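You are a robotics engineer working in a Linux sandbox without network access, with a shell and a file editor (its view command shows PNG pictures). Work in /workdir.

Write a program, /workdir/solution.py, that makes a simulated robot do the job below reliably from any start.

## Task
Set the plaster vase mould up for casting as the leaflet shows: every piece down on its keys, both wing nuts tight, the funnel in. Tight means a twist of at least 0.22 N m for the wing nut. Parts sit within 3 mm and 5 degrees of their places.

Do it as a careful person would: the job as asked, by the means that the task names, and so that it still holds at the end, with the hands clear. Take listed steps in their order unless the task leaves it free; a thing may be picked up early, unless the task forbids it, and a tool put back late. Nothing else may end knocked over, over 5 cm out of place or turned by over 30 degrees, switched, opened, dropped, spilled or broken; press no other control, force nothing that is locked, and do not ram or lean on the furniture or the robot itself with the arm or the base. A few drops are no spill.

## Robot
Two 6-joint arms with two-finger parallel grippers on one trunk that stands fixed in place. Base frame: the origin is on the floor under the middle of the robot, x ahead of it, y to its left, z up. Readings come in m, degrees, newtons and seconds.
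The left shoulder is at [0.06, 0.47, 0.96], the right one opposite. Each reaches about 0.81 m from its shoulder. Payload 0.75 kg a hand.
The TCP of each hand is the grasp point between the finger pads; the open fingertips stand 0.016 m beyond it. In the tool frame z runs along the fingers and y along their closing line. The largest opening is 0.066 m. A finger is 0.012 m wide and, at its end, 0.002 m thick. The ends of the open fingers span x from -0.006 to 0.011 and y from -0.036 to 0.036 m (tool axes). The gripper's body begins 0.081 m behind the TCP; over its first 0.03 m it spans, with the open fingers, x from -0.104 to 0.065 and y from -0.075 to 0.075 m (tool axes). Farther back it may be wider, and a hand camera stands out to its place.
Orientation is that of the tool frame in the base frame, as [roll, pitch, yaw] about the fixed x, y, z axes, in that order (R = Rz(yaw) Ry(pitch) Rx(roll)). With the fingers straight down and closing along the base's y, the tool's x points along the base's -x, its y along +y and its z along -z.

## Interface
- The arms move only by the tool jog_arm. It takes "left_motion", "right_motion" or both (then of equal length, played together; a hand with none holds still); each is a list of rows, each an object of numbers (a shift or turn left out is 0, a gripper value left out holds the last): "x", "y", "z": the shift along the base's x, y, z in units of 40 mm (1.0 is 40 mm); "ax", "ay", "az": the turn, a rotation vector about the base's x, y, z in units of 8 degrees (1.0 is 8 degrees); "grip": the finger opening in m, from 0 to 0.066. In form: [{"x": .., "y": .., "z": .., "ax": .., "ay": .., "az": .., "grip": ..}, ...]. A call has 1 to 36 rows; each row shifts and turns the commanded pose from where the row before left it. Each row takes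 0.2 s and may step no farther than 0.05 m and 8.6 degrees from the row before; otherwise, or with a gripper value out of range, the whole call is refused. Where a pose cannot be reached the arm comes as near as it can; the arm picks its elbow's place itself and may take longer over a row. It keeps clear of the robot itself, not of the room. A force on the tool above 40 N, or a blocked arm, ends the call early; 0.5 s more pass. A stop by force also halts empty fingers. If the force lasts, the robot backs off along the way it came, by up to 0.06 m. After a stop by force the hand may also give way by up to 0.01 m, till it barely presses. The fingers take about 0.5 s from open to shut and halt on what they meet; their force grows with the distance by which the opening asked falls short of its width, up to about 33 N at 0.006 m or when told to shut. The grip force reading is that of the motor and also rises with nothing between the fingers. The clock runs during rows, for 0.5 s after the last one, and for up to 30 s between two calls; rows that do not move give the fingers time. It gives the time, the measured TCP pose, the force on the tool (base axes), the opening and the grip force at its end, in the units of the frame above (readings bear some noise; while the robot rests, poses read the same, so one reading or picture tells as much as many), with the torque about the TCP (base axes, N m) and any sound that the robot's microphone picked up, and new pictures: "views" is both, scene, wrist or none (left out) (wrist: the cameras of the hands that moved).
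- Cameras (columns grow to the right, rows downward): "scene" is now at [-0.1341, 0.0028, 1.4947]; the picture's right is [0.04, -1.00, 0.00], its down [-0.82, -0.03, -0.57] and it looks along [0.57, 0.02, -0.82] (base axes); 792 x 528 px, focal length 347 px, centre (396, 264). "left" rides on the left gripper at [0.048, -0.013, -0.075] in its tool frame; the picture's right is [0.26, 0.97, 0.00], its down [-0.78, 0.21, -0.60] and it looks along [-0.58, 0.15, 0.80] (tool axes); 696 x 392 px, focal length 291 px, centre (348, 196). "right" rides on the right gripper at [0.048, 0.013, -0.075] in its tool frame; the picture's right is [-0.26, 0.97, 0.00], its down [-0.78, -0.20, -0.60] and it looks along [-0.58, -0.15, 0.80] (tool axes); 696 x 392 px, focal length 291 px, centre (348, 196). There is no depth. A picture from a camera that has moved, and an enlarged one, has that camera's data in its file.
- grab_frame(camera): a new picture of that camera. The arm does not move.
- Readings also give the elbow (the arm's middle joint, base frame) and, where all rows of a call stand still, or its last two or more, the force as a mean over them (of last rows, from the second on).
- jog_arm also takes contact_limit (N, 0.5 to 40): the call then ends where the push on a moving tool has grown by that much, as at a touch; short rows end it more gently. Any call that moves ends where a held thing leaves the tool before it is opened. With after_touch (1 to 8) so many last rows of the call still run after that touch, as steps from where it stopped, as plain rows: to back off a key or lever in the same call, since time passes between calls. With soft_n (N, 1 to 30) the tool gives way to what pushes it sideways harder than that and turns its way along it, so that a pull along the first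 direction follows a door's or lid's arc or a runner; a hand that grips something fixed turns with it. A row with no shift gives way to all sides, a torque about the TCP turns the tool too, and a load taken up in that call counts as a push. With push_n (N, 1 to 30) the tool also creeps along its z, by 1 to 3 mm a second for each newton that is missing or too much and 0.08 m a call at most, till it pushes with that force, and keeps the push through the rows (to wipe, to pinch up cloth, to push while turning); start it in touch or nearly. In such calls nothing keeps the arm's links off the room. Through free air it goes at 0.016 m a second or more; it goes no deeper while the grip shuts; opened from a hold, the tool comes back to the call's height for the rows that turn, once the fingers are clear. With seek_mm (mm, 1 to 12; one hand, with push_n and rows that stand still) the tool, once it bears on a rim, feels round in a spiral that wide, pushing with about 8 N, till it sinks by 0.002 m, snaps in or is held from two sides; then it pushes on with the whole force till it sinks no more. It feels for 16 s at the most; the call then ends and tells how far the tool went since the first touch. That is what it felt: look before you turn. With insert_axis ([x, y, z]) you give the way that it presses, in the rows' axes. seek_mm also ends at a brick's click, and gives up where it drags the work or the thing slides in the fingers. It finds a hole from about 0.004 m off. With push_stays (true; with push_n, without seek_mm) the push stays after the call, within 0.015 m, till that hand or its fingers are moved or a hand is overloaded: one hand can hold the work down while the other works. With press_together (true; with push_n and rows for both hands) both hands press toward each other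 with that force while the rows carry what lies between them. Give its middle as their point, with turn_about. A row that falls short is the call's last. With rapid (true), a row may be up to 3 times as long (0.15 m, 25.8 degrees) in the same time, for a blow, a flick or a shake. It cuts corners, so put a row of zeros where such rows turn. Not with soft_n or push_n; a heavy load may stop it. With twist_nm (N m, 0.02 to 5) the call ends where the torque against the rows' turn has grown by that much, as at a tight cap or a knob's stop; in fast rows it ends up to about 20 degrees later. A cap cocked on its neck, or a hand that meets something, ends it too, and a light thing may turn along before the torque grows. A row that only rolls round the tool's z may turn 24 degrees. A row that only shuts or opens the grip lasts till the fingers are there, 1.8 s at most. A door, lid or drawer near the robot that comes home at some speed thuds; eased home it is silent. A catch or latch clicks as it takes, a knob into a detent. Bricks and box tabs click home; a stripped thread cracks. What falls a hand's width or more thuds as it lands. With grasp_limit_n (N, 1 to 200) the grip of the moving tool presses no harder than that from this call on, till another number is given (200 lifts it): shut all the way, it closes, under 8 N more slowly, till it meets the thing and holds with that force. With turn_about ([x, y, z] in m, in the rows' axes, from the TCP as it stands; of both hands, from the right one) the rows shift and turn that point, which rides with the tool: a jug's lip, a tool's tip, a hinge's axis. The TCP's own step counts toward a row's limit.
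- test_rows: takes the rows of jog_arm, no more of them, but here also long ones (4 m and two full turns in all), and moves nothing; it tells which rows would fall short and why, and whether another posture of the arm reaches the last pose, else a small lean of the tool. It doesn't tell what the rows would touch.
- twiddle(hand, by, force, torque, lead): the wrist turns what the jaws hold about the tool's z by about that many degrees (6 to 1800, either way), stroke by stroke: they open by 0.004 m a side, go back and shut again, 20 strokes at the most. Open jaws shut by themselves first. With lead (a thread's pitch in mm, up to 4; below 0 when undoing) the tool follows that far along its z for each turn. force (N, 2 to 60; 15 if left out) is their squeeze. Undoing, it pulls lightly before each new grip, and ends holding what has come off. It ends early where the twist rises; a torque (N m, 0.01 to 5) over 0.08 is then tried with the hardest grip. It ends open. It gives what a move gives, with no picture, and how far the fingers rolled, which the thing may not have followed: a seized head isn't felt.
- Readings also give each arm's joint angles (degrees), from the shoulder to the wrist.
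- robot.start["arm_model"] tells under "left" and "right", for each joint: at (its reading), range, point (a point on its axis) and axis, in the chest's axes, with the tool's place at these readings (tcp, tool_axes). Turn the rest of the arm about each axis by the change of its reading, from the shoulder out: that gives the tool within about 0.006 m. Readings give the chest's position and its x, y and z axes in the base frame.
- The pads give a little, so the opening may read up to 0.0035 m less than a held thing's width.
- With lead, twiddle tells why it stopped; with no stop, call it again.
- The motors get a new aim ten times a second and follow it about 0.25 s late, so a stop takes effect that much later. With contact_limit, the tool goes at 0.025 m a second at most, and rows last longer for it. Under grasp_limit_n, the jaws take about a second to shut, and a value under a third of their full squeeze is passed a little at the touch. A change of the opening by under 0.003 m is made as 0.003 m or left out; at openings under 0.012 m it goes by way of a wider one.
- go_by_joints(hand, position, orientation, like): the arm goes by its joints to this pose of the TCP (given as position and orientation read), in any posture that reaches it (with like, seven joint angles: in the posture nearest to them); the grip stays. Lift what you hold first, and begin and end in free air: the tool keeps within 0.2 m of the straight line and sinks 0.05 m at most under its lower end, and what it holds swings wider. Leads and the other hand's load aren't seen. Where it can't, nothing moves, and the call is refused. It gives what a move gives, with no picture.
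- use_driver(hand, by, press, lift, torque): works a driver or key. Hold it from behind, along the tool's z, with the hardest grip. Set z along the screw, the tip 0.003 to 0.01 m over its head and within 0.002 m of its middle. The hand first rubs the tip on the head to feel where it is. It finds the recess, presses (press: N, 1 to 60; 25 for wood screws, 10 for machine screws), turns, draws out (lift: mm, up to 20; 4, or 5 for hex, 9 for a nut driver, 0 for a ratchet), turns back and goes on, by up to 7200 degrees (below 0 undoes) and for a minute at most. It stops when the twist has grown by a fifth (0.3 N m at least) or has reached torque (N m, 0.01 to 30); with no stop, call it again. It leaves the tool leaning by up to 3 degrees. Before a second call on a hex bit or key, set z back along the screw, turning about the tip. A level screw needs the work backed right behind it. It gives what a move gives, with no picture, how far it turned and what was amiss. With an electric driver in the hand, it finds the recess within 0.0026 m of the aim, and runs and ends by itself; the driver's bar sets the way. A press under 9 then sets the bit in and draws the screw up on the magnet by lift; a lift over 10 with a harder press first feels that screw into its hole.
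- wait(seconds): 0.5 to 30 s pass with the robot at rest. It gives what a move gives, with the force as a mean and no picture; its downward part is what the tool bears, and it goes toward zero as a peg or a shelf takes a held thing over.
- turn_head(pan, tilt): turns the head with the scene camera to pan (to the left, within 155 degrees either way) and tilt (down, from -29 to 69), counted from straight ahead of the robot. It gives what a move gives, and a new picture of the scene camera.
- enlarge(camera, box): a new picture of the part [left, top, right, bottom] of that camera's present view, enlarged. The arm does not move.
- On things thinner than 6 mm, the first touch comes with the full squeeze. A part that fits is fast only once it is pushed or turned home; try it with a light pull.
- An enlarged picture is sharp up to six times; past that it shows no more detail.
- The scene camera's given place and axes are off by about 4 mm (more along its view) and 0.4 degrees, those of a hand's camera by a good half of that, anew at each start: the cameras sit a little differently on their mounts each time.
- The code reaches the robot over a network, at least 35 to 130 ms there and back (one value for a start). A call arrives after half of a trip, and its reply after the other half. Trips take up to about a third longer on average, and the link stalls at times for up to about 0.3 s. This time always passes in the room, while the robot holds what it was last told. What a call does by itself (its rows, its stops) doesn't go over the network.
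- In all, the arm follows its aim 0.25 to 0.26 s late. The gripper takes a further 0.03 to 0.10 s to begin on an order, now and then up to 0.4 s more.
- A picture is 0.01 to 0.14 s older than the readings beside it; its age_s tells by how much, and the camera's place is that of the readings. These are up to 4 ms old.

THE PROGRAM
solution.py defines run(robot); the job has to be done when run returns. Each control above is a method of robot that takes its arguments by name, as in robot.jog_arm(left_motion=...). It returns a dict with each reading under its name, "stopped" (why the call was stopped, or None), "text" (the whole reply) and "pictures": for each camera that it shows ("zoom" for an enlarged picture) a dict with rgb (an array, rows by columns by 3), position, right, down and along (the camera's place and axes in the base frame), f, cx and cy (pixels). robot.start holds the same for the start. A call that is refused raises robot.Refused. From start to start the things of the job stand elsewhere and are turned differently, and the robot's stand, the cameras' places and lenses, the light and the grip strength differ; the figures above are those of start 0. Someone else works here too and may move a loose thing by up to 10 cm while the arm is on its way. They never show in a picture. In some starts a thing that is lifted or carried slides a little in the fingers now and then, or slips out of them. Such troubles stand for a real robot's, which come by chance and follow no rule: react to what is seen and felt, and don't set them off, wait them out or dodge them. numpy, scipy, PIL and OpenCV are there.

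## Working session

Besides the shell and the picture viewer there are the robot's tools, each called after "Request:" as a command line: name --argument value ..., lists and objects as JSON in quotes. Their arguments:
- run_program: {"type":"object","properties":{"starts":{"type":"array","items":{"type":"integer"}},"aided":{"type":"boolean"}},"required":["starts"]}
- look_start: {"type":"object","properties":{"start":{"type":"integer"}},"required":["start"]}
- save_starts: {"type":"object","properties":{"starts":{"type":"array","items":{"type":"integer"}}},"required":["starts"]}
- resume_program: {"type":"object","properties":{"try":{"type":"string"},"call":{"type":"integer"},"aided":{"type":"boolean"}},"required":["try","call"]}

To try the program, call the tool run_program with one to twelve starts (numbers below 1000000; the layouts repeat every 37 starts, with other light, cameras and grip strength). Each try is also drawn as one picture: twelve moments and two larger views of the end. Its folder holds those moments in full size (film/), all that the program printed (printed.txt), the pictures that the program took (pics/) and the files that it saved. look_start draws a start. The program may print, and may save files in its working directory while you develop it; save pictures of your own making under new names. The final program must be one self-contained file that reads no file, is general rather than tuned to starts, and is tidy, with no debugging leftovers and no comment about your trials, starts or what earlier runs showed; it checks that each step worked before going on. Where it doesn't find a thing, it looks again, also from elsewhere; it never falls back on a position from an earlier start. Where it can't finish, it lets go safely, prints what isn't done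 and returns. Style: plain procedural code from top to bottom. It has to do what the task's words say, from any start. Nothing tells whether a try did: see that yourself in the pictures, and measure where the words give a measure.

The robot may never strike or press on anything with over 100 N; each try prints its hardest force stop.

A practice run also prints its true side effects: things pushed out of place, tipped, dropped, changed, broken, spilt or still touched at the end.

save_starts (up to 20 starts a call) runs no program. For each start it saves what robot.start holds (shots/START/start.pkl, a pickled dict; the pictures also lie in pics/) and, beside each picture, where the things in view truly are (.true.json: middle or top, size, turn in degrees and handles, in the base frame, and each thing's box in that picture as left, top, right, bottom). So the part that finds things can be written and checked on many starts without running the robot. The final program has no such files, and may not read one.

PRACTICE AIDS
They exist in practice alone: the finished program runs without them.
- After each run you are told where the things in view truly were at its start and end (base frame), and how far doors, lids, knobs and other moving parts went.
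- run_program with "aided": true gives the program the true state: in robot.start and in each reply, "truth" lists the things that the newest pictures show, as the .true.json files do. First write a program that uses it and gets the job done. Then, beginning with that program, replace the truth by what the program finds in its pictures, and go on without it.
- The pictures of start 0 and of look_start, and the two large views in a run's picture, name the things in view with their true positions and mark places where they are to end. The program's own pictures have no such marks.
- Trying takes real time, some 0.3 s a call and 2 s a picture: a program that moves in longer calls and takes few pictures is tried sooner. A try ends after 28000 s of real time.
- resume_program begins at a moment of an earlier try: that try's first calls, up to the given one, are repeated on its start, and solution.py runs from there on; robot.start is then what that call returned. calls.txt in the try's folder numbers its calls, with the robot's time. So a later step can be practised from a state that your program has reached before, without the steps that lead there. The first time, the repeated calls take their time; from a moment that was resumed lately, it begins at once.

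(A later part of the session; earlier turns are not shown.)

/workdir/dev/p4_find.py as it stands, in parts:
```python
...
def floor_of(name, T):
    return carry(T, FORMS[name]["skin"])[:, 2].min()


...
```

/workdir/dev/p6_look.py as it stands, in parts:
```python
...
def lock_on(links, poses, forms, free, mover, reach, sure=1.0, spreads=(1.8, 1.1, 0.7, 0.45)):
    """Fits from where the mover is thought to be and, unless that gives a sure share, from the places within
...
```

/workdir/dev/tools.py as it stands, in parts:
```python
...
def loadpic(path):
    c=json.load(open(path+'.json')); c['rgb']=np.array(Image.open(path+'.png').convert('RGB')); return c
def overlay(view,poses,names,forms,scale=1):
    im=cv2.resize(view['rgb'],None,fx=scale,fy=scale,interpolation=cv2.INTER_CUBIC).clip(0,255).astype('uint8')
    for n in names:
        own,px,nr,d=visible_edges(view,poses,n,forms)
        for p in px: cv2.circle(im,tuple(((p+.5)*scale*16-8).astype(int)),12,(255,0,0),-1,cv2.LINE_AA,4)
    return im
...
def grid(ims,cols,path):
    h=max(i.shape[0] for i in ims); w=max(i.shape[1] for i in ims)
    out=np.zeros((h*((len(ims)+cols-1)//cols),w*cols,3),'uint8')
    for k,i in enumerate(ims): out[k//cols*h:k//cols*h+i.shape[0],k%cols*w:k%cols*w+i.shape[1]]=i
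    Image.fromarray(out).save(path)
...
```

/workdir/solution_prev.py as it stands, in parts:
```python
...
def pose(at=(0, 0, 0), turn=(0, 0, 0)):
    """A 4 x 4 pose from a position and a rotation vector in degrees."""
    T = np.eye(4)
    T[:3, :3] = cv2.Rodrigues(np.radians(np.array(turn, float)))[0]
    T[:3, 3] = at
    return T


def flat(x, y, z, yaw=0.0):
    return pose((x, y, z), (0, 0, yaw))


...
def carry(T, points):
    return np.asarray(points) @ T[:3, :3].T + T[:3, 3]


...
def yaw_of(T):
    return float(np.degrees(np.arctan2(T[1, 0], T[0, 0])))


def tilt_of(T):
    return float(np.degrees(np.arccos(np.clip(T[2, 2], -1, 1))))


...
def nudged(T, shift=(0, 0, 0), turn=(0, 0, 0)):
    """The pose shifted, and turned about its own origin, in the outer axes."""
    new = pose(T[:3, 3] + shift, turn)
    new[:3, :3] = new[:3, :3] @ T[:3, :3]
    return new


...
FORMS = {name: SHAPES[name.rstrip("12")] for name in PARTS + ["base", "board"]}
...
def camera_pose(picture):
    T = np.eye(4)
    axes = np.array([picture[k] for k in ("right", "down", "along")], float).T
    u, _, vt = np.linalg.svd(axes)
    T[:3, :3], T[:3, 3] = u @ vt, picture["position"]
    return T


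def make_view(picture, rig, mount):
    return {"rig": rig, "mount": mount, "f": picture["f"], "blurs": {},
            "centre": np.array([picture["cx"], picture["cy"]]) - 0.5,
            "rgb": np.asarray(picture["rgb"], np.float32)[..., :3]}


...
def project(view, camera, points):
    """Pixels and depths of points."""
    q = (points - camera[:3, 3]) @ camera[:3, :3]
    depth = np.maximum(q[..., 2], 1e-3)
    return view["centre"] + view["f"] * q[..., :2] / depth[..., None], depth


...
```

```bash
cd /workdir/dev; cat p2_fit.py; cat tools.py; ls /workdir/runs/032_start30 /workdir/runs/032_start30/pics | head -60
```

```text
# ---------------------------------------------------------------- fitting shapes to pictures
# A view rides on a rig (a hand or the head); poses maps the names of rigs and things to poses.

def camera_pose(picture):
    T = np.eye(4)
    axes = np.array([picture[k] for k in ("right", "down", "along")], float).T
    u, _, vt = np.linalg.svd(axes)
    T[:3, :3], T[:3, 3] = u @ vt, picture["position"]
    return T


def make_view(picture, rig, mount):
    return {"rig": rig, "mount": mount, "f": picture["f"], "blurs": {},
            "centre": np.array([picture["cx"], picture["cy"]]) - 0.5,
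            "rgb": np.asarray(picture["rgb"], np.float32)[..., :3]}


def blurred(view, step):
    if step not in view["blurs"]:
        view["blurs"][step] = cv2.GaussianBlur(view["rgb"], (0, 0), 0.8 * step)
    return view["blurs"][step]


def project(view, camera, points):
    """Pixels and depths of points."""
    q = (points - camera[:3, 3]) @ camera[:3, :3]
    depth = np.maximum(q[..., 2], 1e-3)
    return view["centre"] + view["f"] * q[..., :2] / depth[..., None], depth


def sample(image, pixels):
    pixels = pixels.astype(np.float32)
    return cv2.remap(image, pixels[..., 0], pixels[..., 1], cv2.INTER_LINEAR,
                     borderMode=cv2.BORDER_REPLICATE)


def within(view, pixels, margin=3):
    height, width = view["rgb"].shape[:2]
    return np.all((pixels >= margin) & (pixels <= (width - 1 - margin, height - 1 - margin)), axis=-1)


def hidden(points, eye, solids):
    """Which points lie behind one of the solids, given as (planes, pose); the eye's own housing aside."""
    behind = np.zeros(len(points), bool)
    for planes, T in solids:
        planes = planes @ inv(T) + (0, 0, 0, 0.2 * MM)
        at_eye = planes @ np.r_[eye, 1]
        if at_eye.max() > 0.005:
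            at_points = points @ planes[:, :3].T + planes[:, 3]
            rate = at_eye - at_points
            cross = -at_points / np.where(np.abs(rate) < 1e-12, 1e-12, rate)
            enter = np.where(rate < 0, cross, 0).max(axis=1)
            leave = np.where(rate >= 0, cross, 1).min(axis=1)
            behind |= np.maximum(enter, 0) < np.minimum(leave, 1)
    return behind


def outline(form, eye):
    """Points and tangents of the edges that face an eye, all in the thing's own frame."""
    edges = form["edges"]
    sight = eye - edges[:, :3]
    sight /= np.linalg.norm(sight, axis=1)[:, None]
    one, two = (np.sum(sight * edges[:, k:k + 3], axis=1) for k in (6, 9))
    low, high = np.minimum(one, two), np.maximum(one, two)
    shown = np.where(edges[:, 12] > 0, low > 0.05, high > 0.05)
    rows = [edges[shown, :6]]
    for x, y, z0, r0, z1, r1 in form["cones"]:
        spread = (r0 + (r1 - r0) / (z1 - z0) * (eye[2] - z0)) / np.hypot(eye[0] - x, eye[1] - y)
        if abs(spread) < 0.95:
            for side in (-1, 1):
                a = np.arctan2(eye[1] - y, eye[0] - x) + side * np.arccos(spread)
                ends = [np.array([x + r * np.cos(a), y + r * np.sin(a), z]) / MM
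                        for z, r in ((z0, r0), (z1, r1))]
                rows.append(line(*ends, Z, Z)[:, :6])
    rows = np.vstack(rows)
    return rows[:, :3], rows[:, 3:]


def visible_edges(view, poses, name, forms):
    """The thing's edge samples that a view shows: own points, pixels, picture normals, depths."""
    camera, T = poses[view["rig"]] @ view["mount"], poses[name]
    own, tangents = outline(forms[name], carry(inv(T), camera[:3, 3]))
    points = carry(T, own)
    pixels, depth = project(view, camera, points)
    along = project(view, camera, points + 1e-4 * tangents @ T[:3, :3].T)[0] - pixels
    length = np.linalg.norm(along, axis=1)
    keep = within(view, pixels) & (depth > 0.015) & (length * depth / view["f"] > 2e-5)
    keep[keep] = ~hidden(points[keep], camera[:3, 3], solids_of(poses, forms))
    normals = along[keep, ::-1] * (-1, 1) / length[keep, None]
    return own[keep], pixels[keep], normals, depth[keep]


def solids_of(poses, forms):
    return [(planes, poses[name]) for name, form in forms.items() if name in poses
            for planes in form["solids"]]


def edges_across(view, pixels, normals, spread):
    """Offsets and strengths of the picture's edges along each sample's normal."""
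    step = int(np.clip(np.median(spread) / 2.5, 1, 4))
    count = int(np.clip(3 * spread.max() / step + 2, 4, 30))
    offsets = step * np.arange(-count, count + 1.0)
    grid = pixels[:, None] + offsets[:, None] * normals[:, None]
    along = normals[:, None, ::-1] * (1, -1)
    colours = sum(sample(blurred(view, step), grid + k * step * along) for k in (-1.5, 0, 1.5)) / 3
    change = (colours[:, 2:] - colours[:, :-2]) / 2
    grey = change.mean(axis=2, keepdims=True)
    slope = np.linalg.norm(grey + 2 * (change - grey), axis=2)
    before, peak, after = slope[:, :-2], slope[:, 1:-1], slope[:, 2:]
    fine = 0.5 * (before - after) / np.minimum(before - 2 * peak + after, -1e-6)
    strength = np.where((peak >= before) & (peak > after), peak ** 2 / (peak ** 2 + 64), 0)
    return offsets[2:-2] + step * np.clip(fine, -0.5, 0.5), strength


def fit(links, poses, forms, free, spreads=(2.0, 1.2, 0.7, 0.4, 0.25)):
    """Moves the free poses till the edges of each (view, thing) link lie on the picture's.

    free maps a name to (expected pose, its slack in mm and degrees about the outer axes).
    Gives for each link the share of its samples that lie on an edge, and their number.
    """
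    column = {name: 6 * k for k, name in enumerate(free)}
    support = [(0.0, 0)] * len(links)
    for spread_mm in spreads:
        traces = []
        for k, (view, name) in enumerate(links):
            own, pixels, normals, depth = visible_edges(view, poses, name, forms)
            support[k] = (0.0, 0)
            if len(own) >= 4:
                spread = np.maximum(spread_mm * MM * view["f"] / depth, 0.8)
                traces.append((k, own, pixels, normals, spread,
                               *edges_across(view, pixels, normals, spread)))
        for _ in range(3):
            H, g = np.zeros((6 * len(free),) * 2), np.zeros(6 * len(free))
            for name, (expected, slack) in free.items():
                shift, turn = gap(expected, poses[name])
                weight = 1 / np.r_[np.array(slack[:3]) * MM, np.radians(slack[3:])] ** 2
                span = np.arange(6) + column[name]
                H[span, span] += weight
                g[span] += weight * np.r_[shift, np.radians(turn)]
            for k, own, pixels, normals, spread, offsets, strength in traces:
                view, name = links[k]
                camera, points = poses[view["rig"]] @ view["mount"], carry(poses[name], own)
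                now, depth = project(view, camera, points)
                miss = offsets - np.sum((now - pixels) * normals, axis=1)[:, None]
                pull = strength * np.exp(-0.5 * (miss / spread[:, None]) ** 2)
                total = pull.sum(axis=1)
                support[k] = (float(np.mean(pull.max(axis=1) > 0.15)), len(own))
                error = np.sum(pull * miss, axis=1) / (total + 1e-9)
                weight = total / (total + 0.2) / (1.0 + spread ** 2)
                inward = np.c_[normals * view["f"], -np.sum(normals * (now - view["centre"]), axis=1)]
                rate = inward / depth[:, None] @ camera[:3, :3].T
                J = np.zeros((len(own), len(g)))
                for key, sign in ((name, 1), (view["rig"], -1)):
                    if key in free:
                        lever = np.cross(points - poses[key][:3, 3], rate)
                        J[:, column[key]:column[key] + 6] += sign * np.c_[rate, lever]
                H += J.T @ (J * weight[:, None])
                g += J.T @ (weight * error)
            step = np.linalg.solve(H, g)
            for name, c in column.items():
                poses[name] = nudged(poses[name], step[c:c + 3], np.degrees(step[c + 3:c + 6]))
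    return support


def edge_maps(rgb, bins=8):
    """For each of some directions, how clearly an edge runs across it at each pixel."""
    smooth = cv2.GaussianBlur(rgb, (0, 0), 0.7)
    smooth = 2 * smooth - smooth.mean(axis=2, keepdims=True)
    gx, gy = (cv2.Sobel(smooth, cv2.CV_32F, *d) / 8 for d in ((1, 0), (0, 1)))
    xx, xy, yy = (np.einsum("ijk,ijk->ij", a, b) for a, b in ((gx, gx), (gx, gy), (gy, gy)))
    maps = []
    for a in np.arange(bins) * np.pi / bins:
        across = (xx - yy) * np.float32(np.cos(2 * a)) + xy * np.float32(2 * np.sin(2 * a))
        maps.append(across / (xx + yy + 100))
    return np.array(maps)


def direction_bins(normals, bins):
    return np.round(np.arctan2(normals[:, 1], normals[:, 0]) * bins / np.pi).astype(np.int32) % bins


def votes(maps, pixels, normals, low, high):
    """Mean edge match of the samples for each whole shift from low up to high (column, row)."""
    bins, height, width = maps.shape
    total = np.zeros((high[1] - low[1], high[0] - low[0]), np.float32)
    for (u, v), k in zip(np.round(pixels).astype(int) + low, direction_bins(normals, bins)):
        u0, v0 = max(u, 0), max(v, 0)
        u1, v1 = min(u + total.shape[1], width), min(v + total.shape[0], height)
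        if u1 > u0 and v1 > v0:
            total[v0 - v:v1 - v, u0 - u:u1 - u] += maps[k, v0:v1, u0:u1]
    return total / max(len(pixels), 1)


def peaks(score, count, apart):
    """The (value, column, row) of the highest separate peaks."""
    score, found = score.copy(), []
    for _ in range(count):
        _, value, _, (u, v) = cv2.minMaxLoc(score)
        found.append((value, u, v))
        cv2.circle(score, (u, v), apart, -1.0, -1)
    return found


def edge_finder(view, names, poses, forms, mover, scales):
    """For moves of a thing or rig, given in multiples of the scales, how the things' edge samples shift
    in a view (mm), and a function that tells how well each move brings them onto the picture's edges."""
    camera = poses[view["rig"]] @ view["mount"]
    seen = [visible_edges(view, poses, name, forms) for name in names]
    points = np.vstack([carry(poses[name], own) for name, (own, *_) in zip(names, seen)])
    pixels, normals, depth = (np.concatenate([s[k] for s in seen]) for k in (1, 2, 3))
    if len(points) < 12:
        return None
    per_mm = view["f"] * MM / np.median(depth)
    zoom = min(1.0, 1 / (per_mm * np.clip(np.ptp(pixels, axis=0).max() / per_mm / 60, 0.6, 1.3)))
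    maps = edge_maps(cv2.resize(view["rgb"], None, fx=zoom, fy=zoom, interpolation=cv2.INTER_AREA))
    maps = np.pad([cv2.GaussianBlur(m, (0, 0), 1.0) for m in maps], ((0, 0), (1, 1), (1, 1)))
    few = np.linspace(0, len(points) - 1, min(len(points), 150)).astype(int)
    points, pixels, which = points[few], pixels[few], direction_bins(normals[few], len(maps))
    rates = []
    for move in np.diag(scales) * (-0.1 if view["rig"] == mover else 0.1):
        moved = carry(nudged(poses[mover], move[:3] * MM, move[3:]) @ inv(poses[mover]), points)
        rates.append(10 * zoom * (project(view, camera, moved)[0] - pixels))
    rates, start = np.float32(rates), np.float32((pixels + 0.5) * zoom + 1)

    def match(moves):
        u, v = ((start[:, k] + np.float32(moves) @ rates[..., k]).clip(0, maps.shape[2 - k] - 1).astype(np.int32)
                for k in (0, 1))
        return maps.take((which * maps.shape[1] + v) * maps.shape[2] + u).mean(axis=1)

    return rates.reshape(6, -1) / np.sqrt(len(few)), match


def likely_places(links, poses, forms, mover, slack, count=4):
    """Poses of a thing or rig, within some times its slack, at which the links' edges meet the pictures'."""
    finders = []
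    for view in {id(view): view for view, _ in links}.values():
        names = [name for seen, name in links if seen is view and (view["rig"] == mover) != (name == mover)]
        finders += filter(None, [names and edge_finder(view, names, poses, forms, mover, np.array(slack, float))])
    if not finders:
        return []

    def score(moves):
        return np.mean([match(moves) for _, match in finders], axis=0) - 0.004 * np.sum(moves ** 2, axis=1)

    rates, chance = np.hstack([rate for rate, _ in finders]), np.random.default_rng(0)
    moves = chance.normal(size=(40000, 6)) * chance.uniform(0.2, 1, (40000, 1))
    moves = moves[np.argsort(-score(moves))[:150]]
    for cells in (1.5, 1.2, 0.9, 0.7, 0.5, 0.3):
        spread = np.linalg.inv(rates @ rates.T / cells ** 2 + np.eye(6) * 4)
        trials = moves[:, None] + chance.multivariate_normal(np.zeros(6), spread, (len(moves), 40))
        trials[:, 0] = moves
        scores = score(trials.reshape(-1, 6)).reshape(len(moves), -1)
        moves = trials[np.arange(len(moves)), scores.argmax(axis=1)][np.argsort(-scores.max(axis=1))]
    best = []
    for move in moves:
        if len(best) < count and all(size((move - other) @ rates) > 3 for other in best):
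            best.append(move)
    return [nudged(poses[mover], (move * slack)[:3] * MM, (move * slack)[3:]) for move in best]
import sys,json,pickle,glob,time
sys.path.insert(0,'/workdir/dev')
from sheet import sheet
from PIL import Image
for _f in sorted(glob.glob('/workdir/dev/p[0-9]_*.py')): exec(compile(open(_f).read(),_f,'exec'))
np.set_printoptions(precision=4,suppress=True,linewidth=170)
def loadpic(path):
    c=json.load(open(path+'.json')); c['rgb']=np.array(Image.open(path+'.png').convert('RGB')); return c
def overlay(view,poses,names,forms,scale=1):
    im=cv2.resize(view['rgb'],None,fx=scale,fy=scale,interpolation=cv2.INTER_CUBIC).clip(0,255).astype('uint8')
    for n in names:
        own,px,nr,d=visible_edges(view,poses,n,forms)
        for p in px: cv2.circle(im,tuple(((p+.5)*scale*16-8).astype(int)),12,(255,0,0),-1,cv2.LINE_AA,4)
    return im
def tpose(t):
    return flat(t['centre'][0],t['centre'][1],t['foot_top_z'][0],t['yaw'])
KIND={'mould clamp base':'base','white mould foot':'foot','blue mould half':'blue','pink mould half':'pink','yellow mould top':'top','wooden clamp bar':'bar','green slip funnel':'funnel','wing nut':'nut','mould ware board':'board'}
def truth(things):
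    P={}
    for t in things:
        k=KIND.get(t['name'])
        if k is None: continue
        if k in('blue','pink','nut'): k+='2' if k+'1' in P else '1'
        P[k]=tpose(t)
    return P
def start_truth(s): return truth(json.load(open(f'/workdir/shots/{s%37}/pics/000_scene.true.json'))['things'])
def read_pose(r,h):
    T=np.eye(4); T[:3,:3]=Rotation.from_euler('xyz',r[h+'_orientation'],degrees=True).as_matrix(); T[:3,3]=r[h+'_position']; return T
def plan_view(P,title='',extra=()):
    im=np.full((330,620,3),255,'uint8'); px=lambda p:(int(310-p[1]*600),int(330-(p[0]-.18)*600))
    for n,T in list(P.items())+list(extra):
        k=n.rstrip('12*')
        if k not in SHAPES: continue
        d=SHAPES[k]['dims']/2
        c=carry(T,np.array([[1,1,0],[1,-1,0],[-1,-1,0],[-1,1,0]])*d)
        col=(255,0,0) if n.endswith('*') else {'blue':(0,0,255),'pink':(255,0,255),'top':(200,200,0),'funnel':(0,160,0),'bar':(140,70,0),'board':(255,170,0)}.get(k,(0,0,0))
        cv2.polylines(im,[np.array([px(p) for p in c])],True,col,1,cv2.LINE_AA)
        if k in('blue','pink'):
            c=carry(T,[[0,0,0],[.028,0,0]]); cv2.line(im,px(c[0]),px(c[1]),(255,0,0))
        if k=='board': cv2.circle(im,px(carry(T,[.2,0,0])),9,col)
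    for y in(.47,-.47): cv2.circle(im,px((.06,y)),int(.59*600),(180,180,180))
    cv2.putText(im,title,(5,15),0,.5,(0,0,0)); return im
def grid(ims,cols,path):
    h=max(i.shape[0] for i in ims); w=max(i.shape[1] for i in ims)
    out=np.zeros((h*((len(ims)+cols-1)//cols),w*cols,3),'uint8')
    for k,i in enumerate(ims): out[k//cols*h:k//cols*h+i.shape[0],k%cols*w:k%cols*w+i.shape[1]]=i
    Image.fromarray(out).save(path)
def dbg(*a): DBG.append(' '.join(str(x) for x in a))
def show(*a,**k): pass
def keep_sight(*a): pass
class Replay:
    def __init__(self,run,call):
        self.dir=f'/workdir/runs/{run}/pics/'; self.call=call
        self.first=int(open(f'/workdir/runs/{run}/first').read()) if glob.glob(f'/workdir/runs/{run}/first') else 0
    def pic(self,cam):
        self.call+=1; return loadpic(self.dir+f'{self.call-self.first:03d}_{cam}')
    def grab_frame(self,camera): return {'pictures':{camera:self.pic(camera)}}
    def enlarge(self,camera,box): return {'pictures':{'zoom':self.pic('zoom')}}
def load_sight(run,f,done):
    kind,poses,arm,args=pickle.load(open(f,'rb')); call=int(f[:-4].split('_')[-1])
    st=pickle.load(open(sorted(glob.glob(f'/workdir/runs/{run}/state_*.pkl'))[0],'rb'))
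    return kind,SimpleNamespace(robot=Replay(run,call),poses=poses,done=set(done),whole=st['whole'],arms=[arm]),arm,args
class Seq:
    """robot that replays the given pictures"""
    def __init__(self,paths): self.paths=list(paths)
    def grab_frame(self,camera): return {'pictures':{camera:loadpic(self.paths.pop(0))}}
    def enlarge(self,camera,box): return {'pictures':{'zoom':loadpic(self.paths.pop(0))}}
def sights(run):
    """all sights of a run, by order: (file, kind, job, arm, args)"""
    import os
    d=f'/workdir/runs/{run}/'
    pics=sorted((p[:-4] for p in glob.glob(d+'pics/*.png')),key=lambda p:int(os.path.basename(p).split('_')[0]))
    idx=[k for k,p in enumerate(pics) if p.endswith(('left','right'))][2:]
    st=pickle.load(open(sorted(glob.glob(d+'state_*.pkl'))[0],'rb')); at=0
    for f in sorted(glob.glob(d+'s[0-9]*.pkl')):
        kind,poses,arm,args=pickle.load(open(f,'rb'))[:4]
        off=lambda k:size(np.array(json.load(open(pics[k]+'.json'))['position'])-(arm.read@arm.told_mount)[:3,3])
        while at<len(idx) and (off(idx[at])>0.004 or not pics[idx[at]].endswith(arm.name)): at+=1
        if at==len(idx): return
        k=idx[at]; at+=1
        done={n for n in PARTS if is_seated(poses,n) and n!=arm.held and kind_of(n)!='nut'}
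        yield os.path.basename(f),kind,SimpleNamespace(robot=Seq(pics[k:k+2]),poses=poses,done=done,whole=st['whole'],arms=[arm],turned={'nut1':0.,'nut2':0.}),arm,args
def mould_views(run):
    """(state, view) for each checkpoint with parts on the base"""
    import os
    d=f'/workdir/runs/{run}/'
    pics=sorted((os.path.basename(p)[:-4] for p in glob.glob(d+'pics/*.png')),key=lambda p:int(p.split('_')[0]))
    zs={int(p.split('_')[0]):p for p in pics if p.endswith('zoom')}
    last=[zs[n] for n in zs if all(n-k in zs for k in (1,2,3)) and n+1 not in zs]
    sts=[pickle.load(open(f,'rb')) for f in sorted(glob.glob(d+'state_*.pkl'),key=lambda f:int(f[:-4].split('_')[-1]))]
    sts=[s for s in sts if any(on_mould(s['poses'],n) for n in PARTS)]
    return [(s,make_view(loadpic(d+'pics/'+p),'head',np.eye(4))) for s,p in zip(sts,last)]
def stack_offsets(s,view):
    poses=dict(s['poses']); names=[n for n in PARTS[:7] if n in s['done']]
    for n in names: poses[n]=seat_of(poses,n)@flat(0,0,0,180*(abs(wrap(yaw_of(poses[n])-yaw_of(seat_of(poses,n))))>90))
    seats={n:poses[n] for n in names}
    free={'head':(poses['head'],(4,4,4,.4,.4,.4))}|{n:(poses[n],(2,2,.05,.05,.05,2)) for n in names}
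    sup=fit([(view,n) for n in ['base']+names],poses,FORMS,free,(2,1.2,.7,.4,.3,.25))
    return {n:gap(poses[n],seats[n]) for n in names},sup,poses
/workdir/runs/032_start30:
calls.txt
film
film.png
pics
printed.txt
solution.py

/workdir/runs/032_start30/pics:
000_left.json
000_left.png
000_right.json
000_right.png
000_scene.json
000_scene.png
007_scene.json
007_scene.png
008_zoom.json
008_zoom.png
009_zoom.json
009_zoom.png
010_zoom.json
010_zoom.png
014_left.json
014_left.png
016_left.json
016_left.png
023_right.json
023_right.png
025_right.json
025_right.png
030_left.json
030_left.png
033_left.json
033_left.png
041_left.json
041_left.png
044_left.json
044_left.png
052_right.json
052_right.png
055_right.json
055_right.png
070_zoom.json
070_zoom.png
071_zoom.json
071_zoom.png
072_zoom.json
072_zoom.png
074_left.json
074_left.png
077_left.json
077_left.png
084_right.json
084_right.png
088_right.json
088_right.png
095_right.json
095_right.png
096_zoom.json
```

```bash
cd /workdir; cat runs/032_start30/printed.txt | head -40; python3 - <<'E'
import json,glob
import numpy as np
th=json.load(open('/workdir/shots/30/pics/000_scene.true.json'))['things']
for t in th: print({k:v for k,v in t.items() if k!='box'})
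P=np.array([0.252,-0.196,0.757])
rows=[]
for f in sorted(glob.glob('/workdir/runs/032_start30/pics/*.json')):
    c=json.load(open(f)); 
    if 'position' not in c: continue
    q=np.array([c['right'],c['down'],c['along']])@(P-c['position'])
    if q[2]>0:
        u,v=c['cx']+c['f']*q[0]/q[2],c['cy']+c['f']*q[1]/q[2]
        from PIL import Image
        w,h=Image.open(f[:-5]+'.png').size
        if 0<u<w and 0<v<h: rows.append((round(c['f']/q[2]/1000,2),f.split('/')[-1],round(u),round(v)))
print(sorted(rows,reverse=True)[:40])
E
```

```text
A step toward seating nut2 has not worked; looking again.
A step toward seating nut2 has not worked; looking again.
A step toward seating nut2 has not worked; looking again.
A step toward seating nut2 has not worked; looking again.
A step toward seating nut2 has not worked; looking again.
A step toward seating nut2 has not worked; looking again.
A step toward seating nut2 has not worked; looking again.
A step toward seating nut2 has not worked; looking again.
A step toward seating nut2 has not worked; looking again.
A step toward seating nut2 has not worked; looking again.
A step toward seating nut2 has not worked; looking again.
A step toward seating nut2 has not worked; looking again.
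A step toward seating nut2 has not worked; looking again.
A step toward seating nut2 has not worked; looking again.
Not done: nut2, nut1, funnel.
{'name': 'mould clamp base', 'centre': [0.48, 0.03, 0.834], 'size': [0.2, 0.11, 0.148], 'yaw': -90.0, 'tilt': 0, 'foot_top_z': [0.76, 0.908]}
{'name': 'white mould foot', 'centre': [0.34, 0.23, 0.772], 'size': [0.112, 0.056, 0.024], 'yaw': -90.0, 'tilt': 0, 'foot_top_z': [0.76, 0.783]}
{'name': 'blue mould half', 'centre': [0.44, 0.21, 0.781], 'size': [0.056, 0.056, 0.042], 'yaw': -90.0, 'tilt': 0, 'foot_top_z': [0.76, 0.801]}
{'name': 'blue mould half', 'centre': [0.54, 0.31, 0.781], 'size': [0.056, 0.056, 0.042], 'yaw': 0.0, 'tilt': 0, 'foot_top_z': [0.76, 0.801]}
{'name': 'pink mould half', 'centre': [0.54, 0.21, 0.781], 'size': [0.056, 0.056, 0.042], 'yaw': 90.0, 'tilt': 0, 'foot_top_z': [0.76, 0.801]}
{'name': 'pink mould half', 'centre': [0.44, 0.31, 0.781], 'size': [0.056, 0.056, 0.042], 'yaw': 0.0, 'tilt': 0, 'foot_top_z': [0.76, 0.801]}
{'name': 'yellow mould top', 'centre': [0.422, -0.277, 0.768], 'size': [0.112, 0.056, 0.016], 'yaw': -175.0, 'tilt': 0, 'foot_top_z': [0.76, 0.776]}
{'name': 'wooden clamp bar', 'centre': [0.302, 0.027, 0.766], 'size': [0.184, 0.036, 0.012], 'yaw': 105.0, 'tilt': 0, 'foot_top_z': [0.76, 0.772]}
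{'name': 'green slip funnel', 'centre': [0.413, -0.172, 0.786], 'size': [0.05, 0.05, 0.052], 'yaw': -74.0, 'tilt': 0, 'foot_top_z': [0.76, 0.812]}
{'name': 'wing nut', 'centre': [0.575, -0.069, 0.77], 'size': [0.04, 0.018, 0.02], 'yaw': 138.0, 'tilt': 0, 'foot_top_z': [0.76, 0.78]}
{'name': 'wing nut', 'centre': [0.252, -0.196, 0.757], 'size': [0.04, 0.018, 0.02], 'yaw': -103.0, 'tilt': 131, 'foot_top_z': [0.743, 0.772]}
{'name': 'mould ware board', 'centre': [0.44, 0.03, 0.763], 'size': [0.8, 0.32, 0.026], 'yaw': -90.0, 'tilt': 0, 'foot_top_z': [0.75, 0.776]}
[(np.float64(2.5), '104_zoom.json', 603, 449), (np.float64(2.5), '100_zoom.json', 591, 461), (np.float64(2.5), '096_zoom.json', 597, 479), (np.float64(1.58), '009_zoom.json', 711, 515), (np.float64(1.57), '791_zoom.json', 711, 520), (np.float64(1.57), '781_zoom.json', 711, 520), (np.float64(1.57), '756_zoom.json', 711, 520), (np.float64(1.57), '745_zoom.json', 711, 520), (np.float64(1.57), '725_zoom.json', 711, 520), (np.float64(1.57), '694_zoom.json', 711, 520), (np.float64(1.57), '673_zoom.json', 711, 520), (np.float64(1.57), '663_zoom.json', 711, 520), (np.float64(1.57), '652_zoom.json', 711, 520), (np.float64(1.57), '631_zoom.json', 711, 520), (np.float64(1.57), '621_zoom.json', 711, 520), (np.float64(1.57), '595_zoom.json', 711, 520), (np.float64(1.57), '574_zoom.json', 711, 520), (np.float64(1.57), '564_zoom.json', 711, 520), (np.float64(1.57), '553_zoom.json', 711, 520), (np.float64(1.57), '441_zoom.json', 711, 520), (np.float64(1.57), '387_zoom.json', 711, 520), (np.float64(1.57), '354_zoom.json', 711, 520), (np.float64(1.57), '320_zoom.json', 711, 520), (np.float64(1.57), '284_zoom.json', 711, 520), (np.float64(1.57), '245_zoom.json', 711, 520), (np.float64(1.57), '206_zoom.json', 711, 520), (np.float64(1.57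), '171_zoom.json', 711, 520), (np.float64(1.57), '113_zoom.json', 711, 520), (np.float64(1.57), '071_zoom.json', 711, 520), (np.float64(1.55), '010_zoom.json', 273, 513), (np.float64(1.54), '792_zoom.json', 274, 513), (np.float64(1.54), '782_zoom.json', 274, 513), (np.float64(1.54), '757_zoom.json', 274, 513), (np.float64(1.54), '746_zoom.json', 274, 513), (np.float64(1.54), '726_zoom.json', 274, 513), (np.float64(1.54), '695_zoom.json', 274, 513), (np.float64(1.54), '674_zoom.json', 274, 513), (np.float64(1.54), '664_zoom.json', 274, 513), (np.float64(1.54), '653_zoom.json', 274, 513), (np.float64(1.54), '632_zoom.json', 274, 513)]
```

View /workdir/runs/032_start30/pics/010_zoom.png

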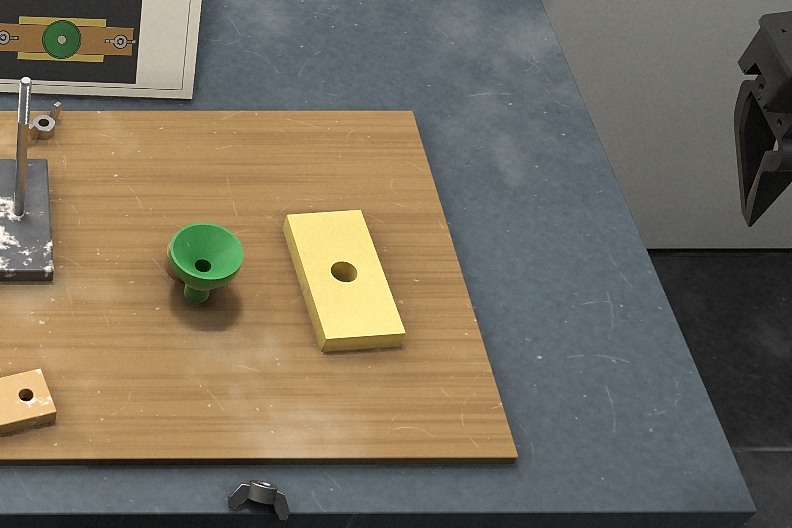

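```bash
cd /workdir/dev; cat t_tip.py | head -40; cat > /tmp/n30.py <<'E'
exec(open('/workdir/dev/tools.py').read())
d='/workdir/runs/032_start30/pics/'
ims=[]
for name in ('104_zoom','010_zoom'):
    pic=loadpic(d+name); v=make_view(pic,'head',np.eye(4)); 
    best=[]
    for tilt in (100,115,131,145):
      for yaw in (-103,77):
        R=flat(0,0,0,yaw)@pose(turn=(tilt,0,0))
        c=np.array([.252,-.196,.757]); T=nudged(R,c-R[:3,2]*.01)
        P={'head':camera_pose(pic),'nut1':T}
        sh,P=lock_on([(v,'nut1')],P,FORMS,{'nut1':(T,(8,8,1,10,10,10))},'nut1',(8,8,1,8,8,8),1)
        best.append((sh,tilt,yaw,P))
    best.sort(key=lambda b:-b[0])
    for sh,tilt,yaw,P in best[:4]:
        T=P['nut1']; print(name,round(sh,2),tilt,yaw,carry(T,[0,0,.01]),round(tilt_of(T)),round(yaw_of(T)),T[2,:3].round(2),floor_of('nut1',T))
    P=best[0][3]; px=project(v,P['head'],P['nut1'][:3,3])[0].astype(int)
    s=8 if name[0]=='0' else 5; r=400//s
    a=overlay(v,P,['nut1'],FORMS,s); b=overlay(v,P,[],FORMS,s)
    for im in (a,b): ims.append(im[max(0,(px[1]-r//2)*s):(px[1]+r)*s,(px[0]-r)*s:(px[0]+r)*s])
grid(ims,2,'/tmp/a.png')
E
python3 /tmp/n30.py
```

```text
import os; os.environ['OMP_NUM_THREADS']='1'; os.environ['OPENBLAS_NUM_THREADS']='1'
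exec(open('/workdir/dev/tools.py').read())
def first_survey(run):
    d=f'/workdir/runs/{run}/'
    pics=sorted((p[:-4] for p in glob.glob(d+'pics/*.png')),key=lambda p:int(os.path.basename(p).split('_')[0]))
    sc=[p for p in pics if p.endswith('scene')][1:]; zs=[p for p in pics if p.endswith('zoom')][:3]
    class R(Seq):
        def turn_head(self,pan,tilt): return {'pictures':{'scene':loadpic(sc.pop(0))}}
    job=SimpleNamespace(robot=R(zs),poses={},done=set(),tight=set()); find_board(job); t0=time.time(); miss=survey(job)
    return job,miss,time.time()-t0
if __name__=='__main__':
  for run in sys.argv[1:]:
    job,miss,t=first_survey(run); s=int(run.split('start')[1]); TP=start_truth(s%37); off=(job.poses['board']-TP['board'])[:2,3]
    o=[]
    for n,T in job.poses.items():
        if n in PARTS:
            d=min((T[:2,3]-U[:2,3]-off for m,U in TP.items() if kind_of(m)==kind_of(n)),key=size)
            if size(d)>.004 or tilt_of(T)>1 or floor_of(n,T)<.757: o.append(f"{n} d{(d*1000).round()} tilt {tilt_of(T):.0f} {T[:2,2].round(2)} floor {floor_of(n,T):.3f}")
    print(run,miss,round(t),'s',o,flush=True)
104_zoom 0.91 131 -103 [ 0.2615 -0.189   0.7569] 128 -106 [ 0.02  0.79 -0.61] 0.7448164159792192
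104_zoom 0.91 145 -103 [ 0.2598 -0.1883  0.7592] 124 -108 [ 0.06  0.83 -0.55] 0.7467090423156488
104_zoom 0.89 100 -103 [ 0.2621 -0.1897  0.7539] 119 -110 [ 0.14  0.86 -0.49] 0.740561934581725
104_zoom 0.86 115 -103 [ 0.2608 -0.1889  0.7563] 119 -108 [ 0.07  0.87 -0.49] 0.7439590036234229
010_zoom 0.87 145 -103 [ 0.2609 -0.1887  0.7584] 132 -102 [-0.07  0.75 -0.66] 0.7453312871835294
010_zoom 0.86 131 -103 [ 0.2605 -0.1888  0.7578] 124 -104 [-0.01  0.83 -0.55] 0.746122893556732
010_zoom 0.86 100 -103 [ 0.262  -0.1896  0.754 ] 118 -107 [ 0.09  0.88 -0.47] 0.7415426672907236
010_zoom 0.82 115 -103 [ 0.2607 -0.189   0.7565] 118 -105 [-0.    0.88 -0.48] 0.7453273556000493
```

View /tmp/a.png

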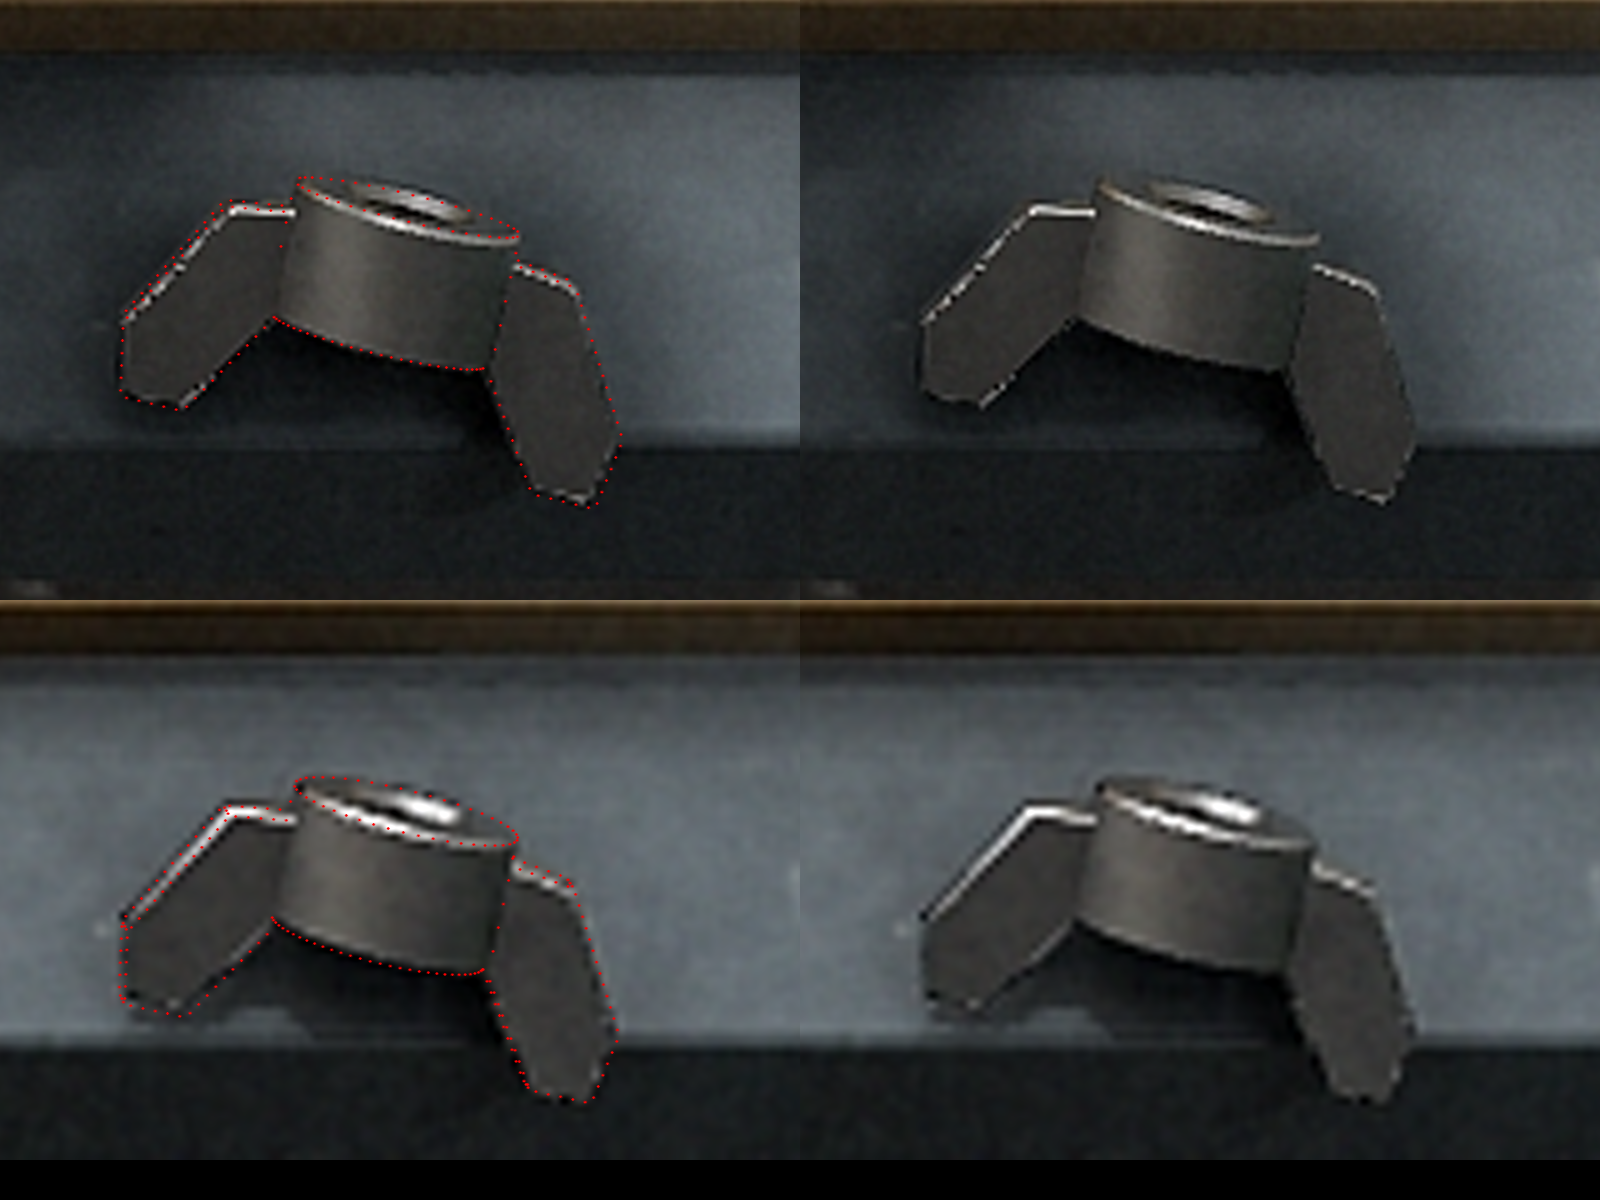

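```bash
cd /workdir; ls -ld --time-style=full-iso runs/03[0-2]* runs/029* | awk '{print $7,$9}'; ls -l --time-style=full-iso final_v1.py; grep -n "jog_arm" runs/032_start32/calls.txt | tail -3 | cut -c1-300; cat dev/ed.py dev/build.py
```

```text
16:18:57.658387706 runs/029_start49
16:22:53.550397656 runs/029_start51
16:23:34.694399391 runs/029_start52
16:41:12.050443988 runs/029_start53
16:42:22.914446977 runs/029_start58
16:24:42.758402262 runs/029_start59
16:22:17.714396144 runs/029_start60
17:49:38.726617201 runs/030_start58
19:23:03.230853590 runs/031_start53
20:36:55.599040540 runs/032_start24
20:28:00.211017958 runs/032_start25
20:28:50.667020086 runs/032_start26
20:30:59.431025517 runs/032_start27
20:30:19.255023823 runs/032_start28
20:26:36.795014440 runs/032_start29
20:25:25.011011412 runs/032_start30
20:23:55.068540890 runs/032_start31
20:12:30.778978756 runs/032_start32
20:30:18.707023800 runs/032_start33
-rw-r--r-- 1 agent agent 101824 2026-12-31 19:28:13.922154237 +0000 final_v1.py
720:720 1382.4 s jog_arm
722:722 1387.7 s jog_arm
724:724 1394.8 s jog_arm
def edit(f,*pairs):
    s=open(f).read()
    for a,b in pairs:
        if isinstance(a,tuple):
            i=s.index(a[0]); j=s.index(a[1],i) if a[1] else len(s); s=s[:i]+b+s[j:]
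        else:
            assert s.count(a)==1,(f,a,s.count(a)); s=s.replace(a,b)
    open(f,'w').write(s)
"""build.py [resume=RUN/state_N] [stop=part] [extra files]: concatenates the parts into solution.py"""
import glob,sys
opts=dict(a.split('=') for a in sys.argv[1:] if '=' in a)
parts=sorted(glob.glob('/workdir/dev/p[0-9]_*.py'))
src=''.join(open(f).read() for f in parts+['/workdir/dev/'+a for a in sys.argv[1:] if '=' not in a])
if 'resume' in opts: src=src.replace('RESUME = None',f"RESUME = '{opts['resume']}'")
if 'stop' in opts: src=src.replace('STOP = "none"',f"STOP = '{opts['stop']}'")
if 'final' in opts:
    import re
    src=''.join(l.replace('#FINAL ','') for l in src.splitlines(True) if not l.rstrip().endswith('# DBG'))
    src=re.sub(r'\n{4,}','\n\n\n',src); src=re.sub(r'\n+(# -{20})',r'\n\n\n\1',src)
else: src=src
open('/workdir/solution.py','w').write(src); compile(src,'solution.py','exec'); print(len(src.splitlines()),'lines')
```

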